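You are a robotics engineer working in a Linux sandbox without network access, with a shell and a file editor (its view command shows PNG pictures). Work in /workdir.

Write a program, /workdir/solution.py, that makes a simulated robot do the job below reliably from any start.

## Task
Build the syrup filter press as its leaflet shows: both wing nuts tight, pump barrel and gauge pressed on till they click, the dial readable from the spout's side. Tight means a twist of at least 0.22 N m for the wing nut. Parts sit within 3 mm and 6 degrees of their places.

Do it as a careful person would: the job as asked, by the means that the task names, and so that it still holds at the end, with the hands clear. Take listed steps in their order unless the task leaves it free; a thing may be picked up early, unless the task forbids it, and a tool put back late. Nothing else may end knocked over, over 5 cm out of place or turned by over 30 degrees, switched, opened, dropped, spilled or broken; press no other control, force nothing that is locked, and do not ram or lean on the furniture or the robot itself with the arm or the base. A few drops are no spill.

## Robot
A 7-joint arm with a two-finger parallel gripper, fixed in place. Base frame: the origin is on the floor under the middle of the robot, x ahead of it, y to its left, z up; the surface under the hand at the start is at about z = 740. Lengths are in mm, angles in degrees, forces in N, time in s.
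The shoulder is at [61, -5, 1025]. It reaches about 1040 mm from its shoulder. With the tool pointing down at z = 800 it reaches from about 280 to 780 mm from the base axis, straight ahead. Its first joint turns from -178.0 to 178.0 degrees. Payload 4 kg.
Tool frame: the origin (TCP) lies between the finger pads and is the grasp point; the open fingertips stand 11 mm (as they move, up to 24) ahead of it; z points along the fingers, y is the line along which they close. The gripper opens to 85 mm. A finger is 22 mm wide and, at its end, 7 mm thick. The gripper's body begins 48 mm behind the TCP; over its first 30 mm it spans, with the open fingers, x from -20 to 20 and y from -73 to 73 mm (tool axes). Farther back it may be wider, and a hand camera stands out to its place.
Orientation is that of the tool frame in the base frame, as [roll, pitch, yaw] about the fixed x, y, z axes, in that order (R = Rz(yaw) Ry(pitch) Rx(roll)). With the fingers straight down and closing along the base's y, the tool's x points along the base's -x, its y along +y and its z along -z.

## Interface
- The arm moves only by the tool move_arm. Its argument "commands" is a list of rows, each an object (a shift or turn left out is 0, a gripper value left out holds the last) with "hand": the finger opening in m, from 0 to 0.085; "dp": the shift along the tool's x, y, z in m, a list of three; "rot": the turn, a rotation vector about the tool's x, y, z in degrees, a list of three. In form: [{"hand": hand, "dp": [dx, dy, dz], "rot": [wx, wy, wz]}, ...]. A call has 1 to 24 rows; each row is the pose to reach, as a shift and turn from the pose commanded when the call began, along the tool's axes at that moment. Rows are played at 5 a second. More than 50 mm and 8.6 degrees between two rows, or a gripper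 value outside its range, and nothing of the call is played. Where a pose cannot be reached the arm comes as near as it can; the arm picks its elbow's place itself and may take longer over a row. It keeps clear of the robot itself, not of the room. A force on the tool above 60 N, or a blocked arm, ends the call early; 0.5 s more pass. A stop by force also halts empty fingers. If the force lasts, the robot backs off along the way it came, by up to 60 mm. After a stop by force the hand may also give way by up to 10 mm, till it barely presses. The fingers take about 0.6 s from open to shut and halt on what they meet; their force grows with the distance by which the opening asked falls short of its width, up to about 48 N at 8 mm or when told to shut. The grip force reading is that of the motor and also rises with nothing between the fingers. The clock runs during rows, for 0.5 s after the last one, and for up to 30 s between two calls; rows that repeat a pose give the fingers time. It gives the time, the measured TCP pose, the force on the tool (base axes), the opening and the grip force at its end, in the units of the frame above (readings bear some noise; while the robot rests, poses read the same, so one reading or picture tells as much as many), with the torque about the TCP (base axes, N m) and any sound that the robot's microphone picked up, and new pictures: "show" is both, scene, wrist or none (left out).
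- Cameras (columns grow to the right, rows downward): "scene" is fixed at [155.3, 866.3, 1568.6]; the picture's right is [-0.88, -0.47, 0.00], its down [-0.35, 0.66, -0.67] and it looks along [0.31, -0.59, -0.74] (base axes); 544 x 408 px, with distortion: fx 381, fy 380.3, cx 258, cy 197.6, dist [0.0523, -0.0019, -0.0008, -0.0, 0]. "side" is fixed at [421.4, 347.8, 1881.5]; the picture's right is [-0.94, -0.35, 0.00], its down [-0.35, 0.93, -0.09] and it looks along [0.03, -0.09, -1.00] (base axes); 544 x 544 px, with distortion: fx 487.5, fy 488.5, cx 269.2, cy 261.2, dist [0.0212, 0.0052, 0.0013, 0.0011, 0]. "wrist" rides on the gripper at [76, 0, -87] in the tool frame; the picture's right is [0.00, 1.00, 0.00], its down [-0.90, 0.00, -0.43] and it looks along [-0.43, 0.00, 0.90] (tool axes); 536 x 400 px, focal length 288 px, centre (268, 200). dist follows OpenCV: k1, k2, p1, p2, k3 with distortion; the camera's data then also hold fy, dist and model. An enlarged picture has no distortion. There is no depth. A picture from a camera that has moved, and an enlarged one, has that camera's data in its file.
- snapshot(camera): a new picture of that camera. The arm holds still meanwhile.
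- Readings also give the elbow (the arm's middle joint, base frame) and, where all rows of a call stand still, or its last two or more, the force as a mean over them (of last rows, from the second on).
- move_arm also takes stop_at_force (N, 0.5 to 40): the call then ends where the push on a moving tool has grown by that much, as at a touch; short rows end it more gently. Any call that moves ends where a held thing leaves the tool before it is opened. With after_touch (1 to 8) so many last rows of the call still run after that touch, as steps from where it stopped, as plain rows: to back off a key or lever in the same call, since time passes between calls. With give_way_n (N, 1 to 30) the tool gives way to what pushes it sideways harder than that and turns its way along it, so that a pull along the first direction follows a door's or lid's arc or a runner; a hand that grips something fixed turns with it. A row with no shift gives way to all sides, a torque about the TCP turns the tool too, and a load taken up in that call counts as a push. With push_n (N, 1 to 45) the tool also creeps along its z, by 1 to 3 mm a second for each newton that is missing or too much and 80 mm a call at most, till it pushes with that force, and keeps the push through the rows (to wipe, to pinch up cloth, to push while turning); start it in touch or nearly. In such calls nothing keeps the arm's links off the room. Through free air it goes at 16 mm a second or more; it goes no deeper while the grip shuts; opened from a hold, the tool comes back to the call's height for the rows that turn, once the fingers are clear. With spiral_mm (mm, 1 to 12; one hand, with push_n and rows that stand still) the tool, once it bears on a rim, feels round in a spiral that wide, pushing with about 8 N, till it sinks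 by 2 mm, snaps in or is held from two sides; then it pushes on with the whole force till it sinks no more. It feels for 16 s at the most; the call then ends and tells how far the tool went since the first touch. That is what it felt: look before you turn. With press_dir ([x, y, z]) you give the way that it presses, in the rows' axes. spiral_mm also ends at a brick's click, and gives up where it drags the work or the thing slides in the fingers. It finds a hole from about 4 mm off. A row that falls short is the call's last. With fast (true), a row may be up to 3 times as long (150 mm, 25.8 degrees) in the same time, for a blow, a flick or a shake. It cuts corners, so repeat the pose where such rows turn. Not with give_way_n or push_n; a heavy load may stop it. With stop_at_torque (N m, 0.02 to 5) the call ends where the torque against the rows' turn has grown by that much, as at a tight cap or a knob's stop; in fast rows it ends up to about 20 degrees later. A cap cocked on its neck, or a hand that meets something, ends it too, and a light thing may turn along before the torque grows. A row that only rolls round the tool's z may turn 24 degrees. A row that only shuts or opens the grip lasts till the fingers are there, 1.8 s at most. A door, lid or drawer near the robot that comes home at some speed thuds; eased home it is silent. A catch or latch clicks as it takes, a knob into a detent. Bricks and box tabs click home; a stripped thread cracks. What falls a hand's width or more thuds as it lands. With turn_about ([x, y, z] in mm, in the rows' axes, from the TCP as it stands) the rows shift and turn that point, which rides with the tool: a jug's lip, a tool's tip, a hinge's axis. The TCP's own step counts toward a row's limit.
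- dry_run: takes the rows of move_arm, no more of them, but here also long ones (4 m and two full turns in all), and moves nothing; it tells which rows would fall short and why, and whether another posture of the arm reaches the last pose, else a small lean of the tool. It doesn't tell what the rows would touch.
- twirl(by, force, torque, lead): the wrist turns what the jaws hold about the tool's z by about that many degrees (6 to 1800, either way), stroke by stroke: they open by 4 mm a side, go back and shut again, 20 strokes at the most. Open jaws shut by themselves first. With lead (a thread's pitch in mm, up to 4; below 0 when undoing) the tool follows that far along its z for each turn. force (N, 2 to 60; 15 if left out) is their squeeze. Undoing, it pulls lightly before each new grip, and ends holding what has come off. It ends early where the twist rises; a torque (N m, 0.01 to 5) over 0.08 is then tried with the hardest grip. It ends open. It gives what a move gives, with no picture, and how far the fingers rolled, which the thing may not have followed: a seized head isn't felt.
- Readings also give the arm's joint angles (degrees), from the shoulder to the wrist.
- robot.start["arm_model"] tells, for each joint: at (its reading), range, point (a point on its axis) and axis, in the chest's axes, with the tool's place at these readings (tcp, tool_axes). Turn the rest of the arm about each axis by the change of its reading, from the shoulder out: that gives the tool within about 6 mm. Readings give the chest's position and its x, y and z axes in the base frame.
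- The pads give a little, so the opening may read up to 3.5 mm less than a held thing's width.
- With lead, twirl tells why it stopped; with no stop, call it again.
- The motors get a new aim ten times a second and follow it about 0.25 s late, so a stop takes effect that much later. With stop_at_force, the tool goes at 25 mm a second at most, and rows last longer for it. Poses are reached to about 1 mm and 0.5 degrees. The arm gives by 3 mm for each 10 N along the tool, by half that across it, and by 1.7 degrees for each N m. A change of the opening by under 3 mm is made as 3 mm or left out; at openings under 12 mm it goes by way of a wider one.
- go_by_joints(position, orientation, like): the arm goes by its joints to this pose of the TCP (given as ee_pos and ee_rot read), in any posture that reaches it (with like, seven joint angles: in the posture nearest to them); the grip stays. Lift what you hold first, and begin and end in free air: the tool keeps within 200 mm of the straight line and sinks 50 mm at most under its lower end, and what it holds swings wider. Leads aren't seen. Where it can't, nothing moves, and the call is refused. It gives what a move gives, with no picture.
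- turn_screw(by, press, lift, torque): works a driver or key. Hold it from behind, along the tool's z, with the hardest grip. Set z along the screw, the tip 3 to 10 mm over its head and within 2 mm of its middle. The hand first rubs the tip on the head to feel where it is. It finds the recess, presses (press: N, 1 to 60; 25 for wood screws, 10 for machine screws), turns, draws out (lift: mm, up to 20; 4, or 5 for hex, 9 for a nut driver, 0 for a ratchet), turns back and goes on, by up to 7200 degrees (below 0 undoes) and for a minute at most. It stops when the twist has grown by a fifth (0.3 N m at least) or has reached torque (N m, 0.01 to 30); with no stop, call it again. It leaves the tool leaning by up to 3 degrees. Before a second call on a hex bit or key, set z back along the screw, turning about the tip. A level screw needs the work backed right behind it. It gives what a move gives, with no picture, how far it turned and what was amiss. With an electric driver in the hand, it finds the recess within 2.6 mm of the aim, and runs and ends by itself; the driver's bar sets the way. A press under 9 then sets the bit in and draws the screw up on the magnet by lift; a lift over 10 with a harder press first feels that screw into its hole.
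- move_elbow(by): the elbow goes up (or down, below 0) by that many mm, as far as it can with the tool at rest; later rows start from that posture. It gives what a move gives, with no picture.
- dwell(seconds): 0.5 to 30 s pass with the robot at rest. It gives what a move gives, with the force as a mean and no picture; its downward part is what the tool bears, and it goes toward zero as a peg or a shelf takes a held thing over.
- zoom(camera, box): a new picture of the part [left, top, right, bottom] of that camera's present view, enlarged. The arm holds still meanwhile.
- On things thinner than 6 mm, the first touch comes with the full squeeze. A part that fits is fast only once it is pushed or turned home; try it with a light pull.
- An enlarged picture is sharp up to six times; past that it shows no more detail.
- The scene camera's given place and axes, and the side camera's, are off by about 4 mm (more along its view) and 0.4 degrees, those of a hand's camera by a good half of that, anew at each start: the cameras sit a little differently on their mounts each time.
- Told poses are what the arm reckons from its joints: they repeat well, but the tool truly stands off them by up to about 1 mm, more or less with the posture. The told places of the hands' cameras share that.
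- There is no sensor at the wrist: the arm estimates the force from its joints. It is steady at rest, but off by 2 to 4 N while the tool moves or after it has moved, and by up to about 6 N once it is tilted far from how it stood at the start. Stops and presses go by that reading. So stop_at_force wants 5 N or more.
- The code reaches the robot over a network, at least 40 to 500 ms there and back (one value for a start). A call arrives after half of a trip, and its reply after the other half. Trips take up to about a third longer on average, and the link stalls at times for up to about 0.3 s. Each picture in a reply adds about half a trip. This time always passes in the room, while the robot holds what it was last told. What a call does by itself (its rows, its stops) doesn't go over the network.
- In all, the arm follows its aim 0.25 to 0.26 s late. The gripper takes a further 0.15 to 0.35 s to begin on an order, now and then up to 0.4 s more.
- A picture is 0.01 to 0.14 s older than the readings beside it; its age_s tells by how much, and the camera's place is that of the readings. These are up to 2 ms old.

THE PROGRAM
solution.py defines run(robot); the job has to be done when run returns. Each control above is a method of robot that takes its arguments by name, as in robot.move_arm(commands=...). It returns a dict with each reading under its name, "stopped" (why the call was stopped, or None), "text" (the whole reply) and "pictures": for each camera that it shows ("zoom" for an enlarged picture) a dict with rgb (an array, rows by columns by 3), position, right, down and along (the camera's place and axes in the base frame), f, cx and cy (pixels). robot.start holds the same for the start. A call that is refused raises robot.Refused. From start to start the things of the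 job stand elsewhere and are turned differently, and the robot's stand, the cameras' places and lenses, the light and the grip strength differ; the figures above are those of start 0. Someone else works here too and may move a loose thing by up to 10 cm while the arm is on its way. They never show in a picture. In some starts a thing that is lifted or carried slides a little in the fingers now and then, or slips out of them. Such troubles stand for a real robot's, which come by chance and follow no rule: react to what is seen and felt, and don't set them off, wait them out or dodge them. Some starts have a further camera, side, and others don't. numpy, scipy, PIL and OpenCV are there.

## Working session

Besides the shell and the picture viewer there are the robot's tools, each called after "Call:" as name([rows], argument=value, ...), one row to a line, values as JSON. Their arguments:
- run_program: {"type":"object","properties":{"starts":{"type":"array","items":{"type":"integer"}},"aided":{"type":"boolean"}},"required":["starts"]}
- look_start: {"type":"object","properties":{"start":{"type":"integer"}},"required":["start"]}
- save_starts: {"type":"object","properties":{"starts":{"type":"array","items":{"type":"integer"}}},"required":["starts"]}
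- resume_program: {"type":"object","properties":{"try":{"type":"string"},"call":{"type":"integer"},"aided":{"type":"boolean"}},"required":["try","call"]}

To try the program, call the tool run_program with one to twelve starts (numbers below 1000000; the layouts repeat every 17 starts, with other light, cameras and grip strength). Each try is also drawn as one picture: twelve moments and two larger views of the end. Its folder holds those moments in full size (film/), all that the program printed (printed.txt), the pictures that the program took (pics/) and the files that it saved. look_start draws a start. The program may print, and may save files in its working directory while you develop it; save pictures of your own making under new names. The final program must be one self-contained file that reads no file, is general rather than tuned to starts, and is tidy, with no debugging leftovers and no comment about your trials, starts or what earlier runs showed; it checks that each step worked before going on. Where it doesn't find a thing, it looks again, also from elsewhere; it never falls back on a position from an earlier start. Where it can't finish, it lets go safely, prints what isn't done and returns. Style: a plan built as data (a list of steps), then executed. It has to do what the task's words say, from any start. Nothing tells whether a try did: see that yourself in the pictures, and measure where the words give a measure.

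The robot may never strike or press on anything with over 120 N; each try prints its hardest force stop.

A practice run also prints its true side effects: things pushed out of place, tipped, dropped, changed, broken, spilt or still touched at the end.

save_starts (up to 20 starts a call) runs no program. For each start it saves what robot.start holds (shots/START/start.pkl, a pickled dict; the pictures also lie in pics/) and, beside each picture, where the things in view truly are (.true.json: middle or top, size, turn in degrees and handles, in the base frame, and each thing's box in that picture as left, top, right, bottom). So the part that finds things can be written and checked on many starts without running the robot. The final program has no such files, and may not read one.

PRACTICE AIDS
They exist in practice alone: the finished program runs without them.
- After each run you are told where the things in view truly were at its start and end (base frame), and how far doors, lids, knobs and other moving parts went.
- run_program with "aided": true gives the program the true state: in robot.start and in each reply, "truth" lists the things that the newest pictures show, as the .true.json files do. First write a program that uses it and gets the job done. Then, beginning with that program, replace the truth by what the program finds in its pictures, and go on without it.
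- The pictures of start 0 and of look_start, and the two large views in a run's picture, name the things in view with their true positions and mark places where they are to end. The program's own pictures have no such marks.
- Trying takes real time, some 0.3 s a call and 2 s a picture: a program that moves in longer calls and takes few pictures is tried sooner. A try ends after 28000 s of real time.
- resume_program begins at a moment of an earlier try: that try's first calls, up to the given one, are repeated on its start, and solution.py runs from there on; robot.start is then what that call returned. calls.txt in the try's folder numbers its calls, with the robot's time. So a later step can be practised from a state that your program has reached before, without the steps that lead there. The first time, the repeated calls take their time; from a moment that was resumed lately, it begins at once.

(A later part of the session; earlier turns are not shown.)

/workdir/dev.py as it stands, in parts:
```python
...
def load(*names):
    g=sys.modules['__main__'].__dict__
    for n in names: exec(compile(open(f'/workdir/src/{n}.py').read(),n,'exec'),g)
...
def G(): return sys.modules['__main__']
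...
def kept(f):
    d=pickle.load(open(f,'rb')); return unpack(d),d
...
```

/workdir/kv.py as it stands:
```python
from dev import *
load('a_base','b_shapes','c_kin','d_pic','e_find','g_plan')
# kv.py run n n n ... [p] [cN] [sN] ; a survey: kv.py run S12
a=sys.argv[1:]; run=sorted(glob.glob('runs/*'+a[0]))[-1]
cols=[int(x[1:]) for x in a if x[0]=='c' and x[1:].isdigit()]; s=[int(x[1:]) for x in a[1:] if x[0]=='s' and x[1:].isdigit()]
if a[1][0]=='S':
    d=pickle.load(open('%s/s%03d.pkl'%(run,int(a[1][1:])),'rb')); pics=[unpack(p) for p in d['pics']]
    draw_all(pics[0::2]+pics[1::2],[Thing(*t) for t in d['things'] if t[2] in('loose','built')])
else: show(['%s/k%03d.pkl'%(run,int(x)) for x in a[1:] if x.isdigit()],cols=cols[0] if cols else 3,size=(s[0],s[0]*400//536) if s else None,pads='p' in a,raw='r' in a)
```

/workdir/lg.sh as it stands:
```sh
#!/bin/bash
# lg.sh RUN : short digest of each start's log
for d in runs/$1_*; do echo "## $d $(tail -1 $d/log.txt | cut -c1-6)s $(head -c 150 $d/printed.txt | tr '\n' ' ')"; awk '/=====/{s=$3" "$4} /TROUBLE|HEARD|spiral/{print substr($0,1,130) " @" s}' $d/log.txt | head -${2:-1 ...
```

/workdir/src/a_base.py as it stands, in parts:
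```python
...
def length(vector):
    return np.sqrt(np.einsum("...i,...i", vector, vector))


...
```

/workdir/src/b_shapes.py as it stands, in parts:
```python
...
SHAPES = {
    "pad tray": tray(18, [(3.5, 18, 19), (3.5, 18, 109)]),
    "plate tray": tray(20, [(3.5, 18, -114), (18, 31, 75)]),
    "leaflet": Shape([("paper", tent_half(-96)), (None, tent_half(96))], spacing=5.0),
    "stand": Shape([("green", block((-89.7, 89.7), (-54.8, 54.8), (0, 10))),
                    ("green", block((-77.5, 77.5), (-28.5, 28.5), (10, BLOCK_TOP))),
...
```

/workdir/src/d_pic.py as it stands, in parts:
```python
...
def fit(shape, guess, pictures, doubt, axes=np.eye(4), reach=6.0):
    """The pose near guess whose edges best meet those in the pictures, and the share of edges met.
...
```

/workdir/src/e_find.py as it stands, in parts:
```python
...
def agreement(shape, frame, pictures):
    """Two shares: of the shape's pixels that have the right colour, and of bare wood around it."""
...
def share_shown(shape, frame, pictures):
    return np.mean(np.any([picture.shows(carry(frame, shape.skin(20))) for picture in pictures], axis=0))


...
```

Call:
run_program(starts=[0,1,2,3])

```text
start 0: the program ran to its end; ended at 1264 s after 824 calls; force stops 0; side effects: none; picture: runs/015_start0/film.png
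truly, at the start (base frame, mm): filter press stand middle [541.0, 213.0, 809.0], turned -4.0 degrees; filter pad middle [428.0, 647.0, 760.0], turned 0.0 degrees; open frame middle [361.0, 69.0, 764.0], turned -8.0 degrees; filter pad middle [428.0, 559.0, 760.0], turned 0.0 degrees; waffle plate middle [393.0, -110.0, 764.0], turned 7.0 degrees; filter pad middle [428.0, 471.0, 760.0], turned 0.0 degrees; open frame middle [566.0, -205.0, 757.0], turned -31.0 degrees; filter pad middle [428.0, 383.0, 760.0], turned 0.0 degrees; head plate middle [383.0, -23.0, 771.0], turned 7.0 degrees; pump plunger middle [616.0, -47.0, 792.0], turned 84.0 degrees; wing nut middle [576.0, 612.0, 755.0], turned -111.0 degrees; wing nut middle [558.0, 405.0, 757.0], turned -90.0 degrees; pump barrel middle [517.0, -88.0, 762.0], turned -88.0 degrees; pressure gauge middle [504.0, 63.0, 760.0], turned -83.0 degrees; press plate tray middle [430.0, -61.0, 750.0], turned -83.0 degrees
truly, at the end (base frame, mm): filter press stand middle [541.0, 213.0, 809.0], turned -4.0 degrees; filter pad middle [542.0, 214.0, 843.0], turned -4.0 degrees; open frame middle [542.0, 213.0, 835.0], turned -3.0 degrees; filter pad middle [541.0, 213.0, 809.0], turned -4.0 degrees; waffle plate middle [542.0, 214.0, 818.0], turned -4.0 degrees; filter pad middle [541.0, 213.0, 826.0], turned -4.0 degrees; open frame middle [542.0, 214.0, 801.0], turned -4.0 degrees; filter pad middle [542.0, 214.0, 792.0], turned -4.0 degrees; head plate middle [541.0, 214.0, 859.0], turned -4.0 degrees; pump plunger middle [616.0, -47.0, 792.0], turned 84.0 degrees; wing nut middle [575.0, 609.0, 755.0], turned -111.0 degrees; wing nut middle [607.0, 209.0, 873.0], turned -137.0 degrees; pump barrel middle [517.0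, -88.0, 763.0], turned -88.0 degrees; pressure gauge middle [504.0, 63.0, 760.0], turned -83.0 degrees; filter pad tray middle [470.0, 515.0, 749.0], turned -90.0 degrees; green t-shirt middle [760.0, 712.0, 772.0], its own corners (two of the hem, then the upper outer ends) [[755.0, 791.0, 741.0], [763.0, 719.0, 741.0], [661.0, 662.0, 741.0], [837.0, 766.0, 741.0]], the middle of its top edge [737.0, 628.0, 745.0], 21% lying open
Stopped, as there is no room to take the nut. Not done: second wing nut, gauge, pump barrel, plunger.

start 1: the program ran to its end; ended at 1298 s after 859 calls; force stops 0; side effects: none; picture: runs/015_start1/film.png
truly, at the start (base frame, mm): filter press stand middle [434.0, 187.0, 809.0], turned 158.0 degrees; filter pad middle [378.0, 597.0, 760.0], turned 0.0 degrees; open frame middle [378.0, 27.0, 764.0], turned 0.0 degrees; filter pad middle [378.0, 509.0, 760.0], turned 0.0 degrees; waffle plate middle [378.0, -149.0, 764.0], turned 0.0 degrees; filter pad middle [378.0, 421.0, 760.0], turned 0.0 degrees; open frame middle [432.0, -257.0, 761.0], turned -22.0 degrees; filter pad middle [378.0, 333.0, 760.0], turned 0.0 degrees; head plate middle [378.0, -61.0, 771.0], turned 0.0 degrees; pump plunger middle [566.0, -181.0, 792.0], turned -87.0 degrees; wing nut middle [526.0, 481.0, 755.0], turned -95.0 degrees; wing nut middle [510.0, 328.0, 755.0], turned 122.0 degrees; pump barrel middle [582.0, -92.0, 756.0], turned 13.0 degrees; pressure gauge middle [494.0, -21.0, 760.0], turned -170.0 degrees; press plate tray middle [420.0, -105.0, 750.0], turned -90.0 degrees; filter press leaflet middle [709.0, 202.0, 873.0], turned -87.0 degrees
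truly, at the end (base frame, mm): filter press stand middle [434.0, 187.0, 809.0], turned 158.0 degrees; filter pad middle [378.0, 597.0, 760.0], turned 0.0 degrees; open frame middle [378.0, 27.0, 764.0], turned 0.0 degrees; filter pad middle [378.0, 509.0, 760.0], turned 0.0 degrees; waffle plate middle [378.0, -149.0, 764.0], turned 0.0 degrees; filter pad middle [434.0, 186.0, 792.0], turned -22.0 degrees; open frame middle [435.0, 187.0, 801.0], turned 159.0 degrees; filter pad middle [434.0, 185.0, 809.0], turned -22.0 degrees; head plate middle [378.0, -61.0, 771.0], turned 0.0 degrees; pump plunger middle [566.0, -181.0, 792.0], turned -87.0 degrees; wing nut middle [526.0, 484.0, 755.0], turned -95.0 degrees; wing nut middle [510.0, 328.0, 755.0], turned 122.0 degrees; pump barrel middle [582.0, -92.0, 756.0], turned 13.0 degrees; pressure gauge middle [494.0, -21.0, 760.0], turned -170.0 degrees; filter pad tray middle [420.0, 465.0, 749.0], turned -90.0 degrees; green t-shirt middle [710.0, 662.0, 772.0], its own corners (two of the hem, then the upper outer ends) [[705.0, 741.0, 741.0], [713.0, 669.0, 741.0], [611.0, 613.0, 741.0], [787.0, 716.0, 741.0]], the middle of its top edge [687.0, 578.0, 745.0], 21% lying open
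Stopped, as the pad was not found. Not done: second pad, waffle plate, third pad, second frame, fourth pad, head plate, first wing nut, second wing nut, gauge, pump barrel, plunger.

start 2: the program ran to its end; ended at 1166 s after 760 calls; force stops 0; side effects: none; picture: runs/015_start2/film.png
truly, at the start (base frame, mm): filter press stand middle [493.0, 177.0, 809.0], turned -92.0 degrees; filter pad middle [428.0, 597.0, 760.0], turned 0.0 degrees; open frame middle [379.0, 19.0, 764.0], turned -1.0 degrees; filter pad middle [428.0, 509.0, 760.0], turned 0.0 degrees; waffle plate middle [376.0, -157.0, 764.0], turned -1.0 degrees; filter pad middle [428.0, 421.0, 760.0], turned 0.0 degrees; open frame middle [481.0, -274.0, 761.0], turned 13.0 degrees; filter pad middle [428.0, 333.0, 760.0], turned 0.0 degrees; head plate middle [377.0, -69.0, 771.0], turned -1.0 degrees; pump plunger middle [635.0, -138.0, 792.0], turned 60.0 degrees; wing nut middle [575.0, 498.0, 755.0], turned -49.0 degrees; wing nut middle [558.0, 355.0, 757.0], turned -90.0 degrees; pump barrel middle [501.0, -154.0, 762.0], turned 95.0 degrees; pressure gauge middle [508.0, -35.0, 760.0], turned -115.0 degrees; press plate tray middle [418.0, -114.0, 750.0], turned -91.0 degrees; filter press leaflet middle [745.0, 225.0, 873.0], turned -87.0 degrees
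truly, at the end (base frame, mm): filter press stand middle [493.0, 177.0, 809.0], turned -92.0 degrees; filter pad middle [428.0, 597.0, 760.0], turned 0.0 degrees; open frame middle [379.0, 19.0, 764.0], turned -1.0 degrees; filter pad middle [428.0, 509.0, 760.0], turned 0.0 degrees; waffle plate middle [376.0, -157.0, 764.0], turned -1.0 degrees; filter pad middle [493.0, 178.0, 792.0], turned -93.0 degrees; open frame middle [493.0, 178.0, 801.0], turned 88.0 degrees; filter pad middle [494.0, 178.0, 809.0], turned -92.0 degrees; head plate middle [377.0, -69.0, 771.0], turned -1.0 degrees; pump plunger middle [635.0, -138.0, 792.0], turned 60.0 degrees; wing nut middle [573.0, 500.0, 755.0], turned -49.0 degrees; wing nut middle [558.0, 355.0, 757.0], turned -90.0 degrees; pump barrel middle [501.0, -154.0, 763.0], turned 95.0 degrees; pressure gauge middle [508.0, -35.0, 760.0], turned -115.0 degrees; filter press leaflet middle [745.0, 225.0, 873.0], turned -87.0 degrees; filter pad tray middle [470.0, 465.0, 749.0], turned -90.0 degrees
Stopped, as the pad was not found. Not done: second pad, waffle plate, third pad, second frame, fourth pad, head plate, first wing nut, second wing nut, gauge, pump barrel, plunger.

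start 3: the program ran to its end; ended at 1799 s after 731 calls; force stops 0; side effects: none; picture: runs/015_start3/film.png
truly, at the start (base frame, mm): filter press stand middle [365.0, 502.0, 809.0], turned -123.0 degrees; filter pad middle [22.0, 725.0, 760.0], turned 45.0 degrees; open frame middle [425.0, 310.0, 764.0], turned 44.0 degrees; filter pad middle [84.0, 663.0, 760.0], turned 45.0 degrees; waffle plate middle [548.0, 183.0, 764.0], turned 44.0 degrees; filter pad middle [146.0, 600.0, 760.0], turned 45.0 degrees; open frame middle [586.0, 88.0, 763.0], turned -142.0 degrees; filter pad middle [208.0, 538.0, 760.0], turned 45.0 degrees; head plate middle [486.0, 247.0, 771.0], turned 44.0 degrees; pump plunger middle [672.0, 279.0, 799.0], turned 122.0 degrees; wing nut middle [253.0, 795.0, 749.0], turned 29.0 degrees; wing nut middle [285.0, 646.0, 757.0], turned -45.0 degrees; pump barrel middle [714.0, 337.0, 756.0], turned -51.0 degrees; pressure gauge middle [559.0, 374.0, 760.0], turned -73.0 degrees; filter pad tray middle [145.0, 661.0, 749.0], turned -45.0 degrees
truly, at the end (base frame, mm): filter press stand middle [365.0, 502.0, 809.0], turned -123.0 degrees; filter pad middle [365.0, 503.0, 826.0], turned 57.0 degrees; open frame middle [365.0, 500.0, 835.0], turned 57.0 degrees; filter pad middle [365.0, 502.0, 843.0], turned 58.0 degrees; waffle plate middle [366.0, 502.0, 818.0], turned 57.0 degrees; filter pad middle [365.0, 502.0, 809.0], turned 58.0 degrees; open frame middle [364.0, 501.0, 801.0], turned -123.0 degrees; filter pad middle [365.0, 502.0, 792.0], turned 57.0 degrees; head plate middle [365.0, 502.0, 859.0], turned -123.0 degrees; pump plunger middle [671.0, 279.0, 798.0], turned 123.0 degrees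; wing nut middle [401.0, 557.0, 873.0], turned 31.0 degrees; wing nut middle [329.0, 446.0, 873.0], turned -141.0 degrees; pump barrel middle [714.0, 337.0, 756.0], turned -51.0 degrees; pressure gauge middle [559.0, 374.0, 760.0], turned -73.0 degrees; filter press leaflet middle [563.0, 653.0, 873.0], turned -50.0 degrees; filter pad tray middle [145.0, 661.0, 749.0], turned -45.0 degrees
Stopped, as the arm was stopped: stopped in row 4: the held thing left the tool; the commanded pose is now the measured one. Not done: second wing nut, gauge, pump barrel, plunger.
```

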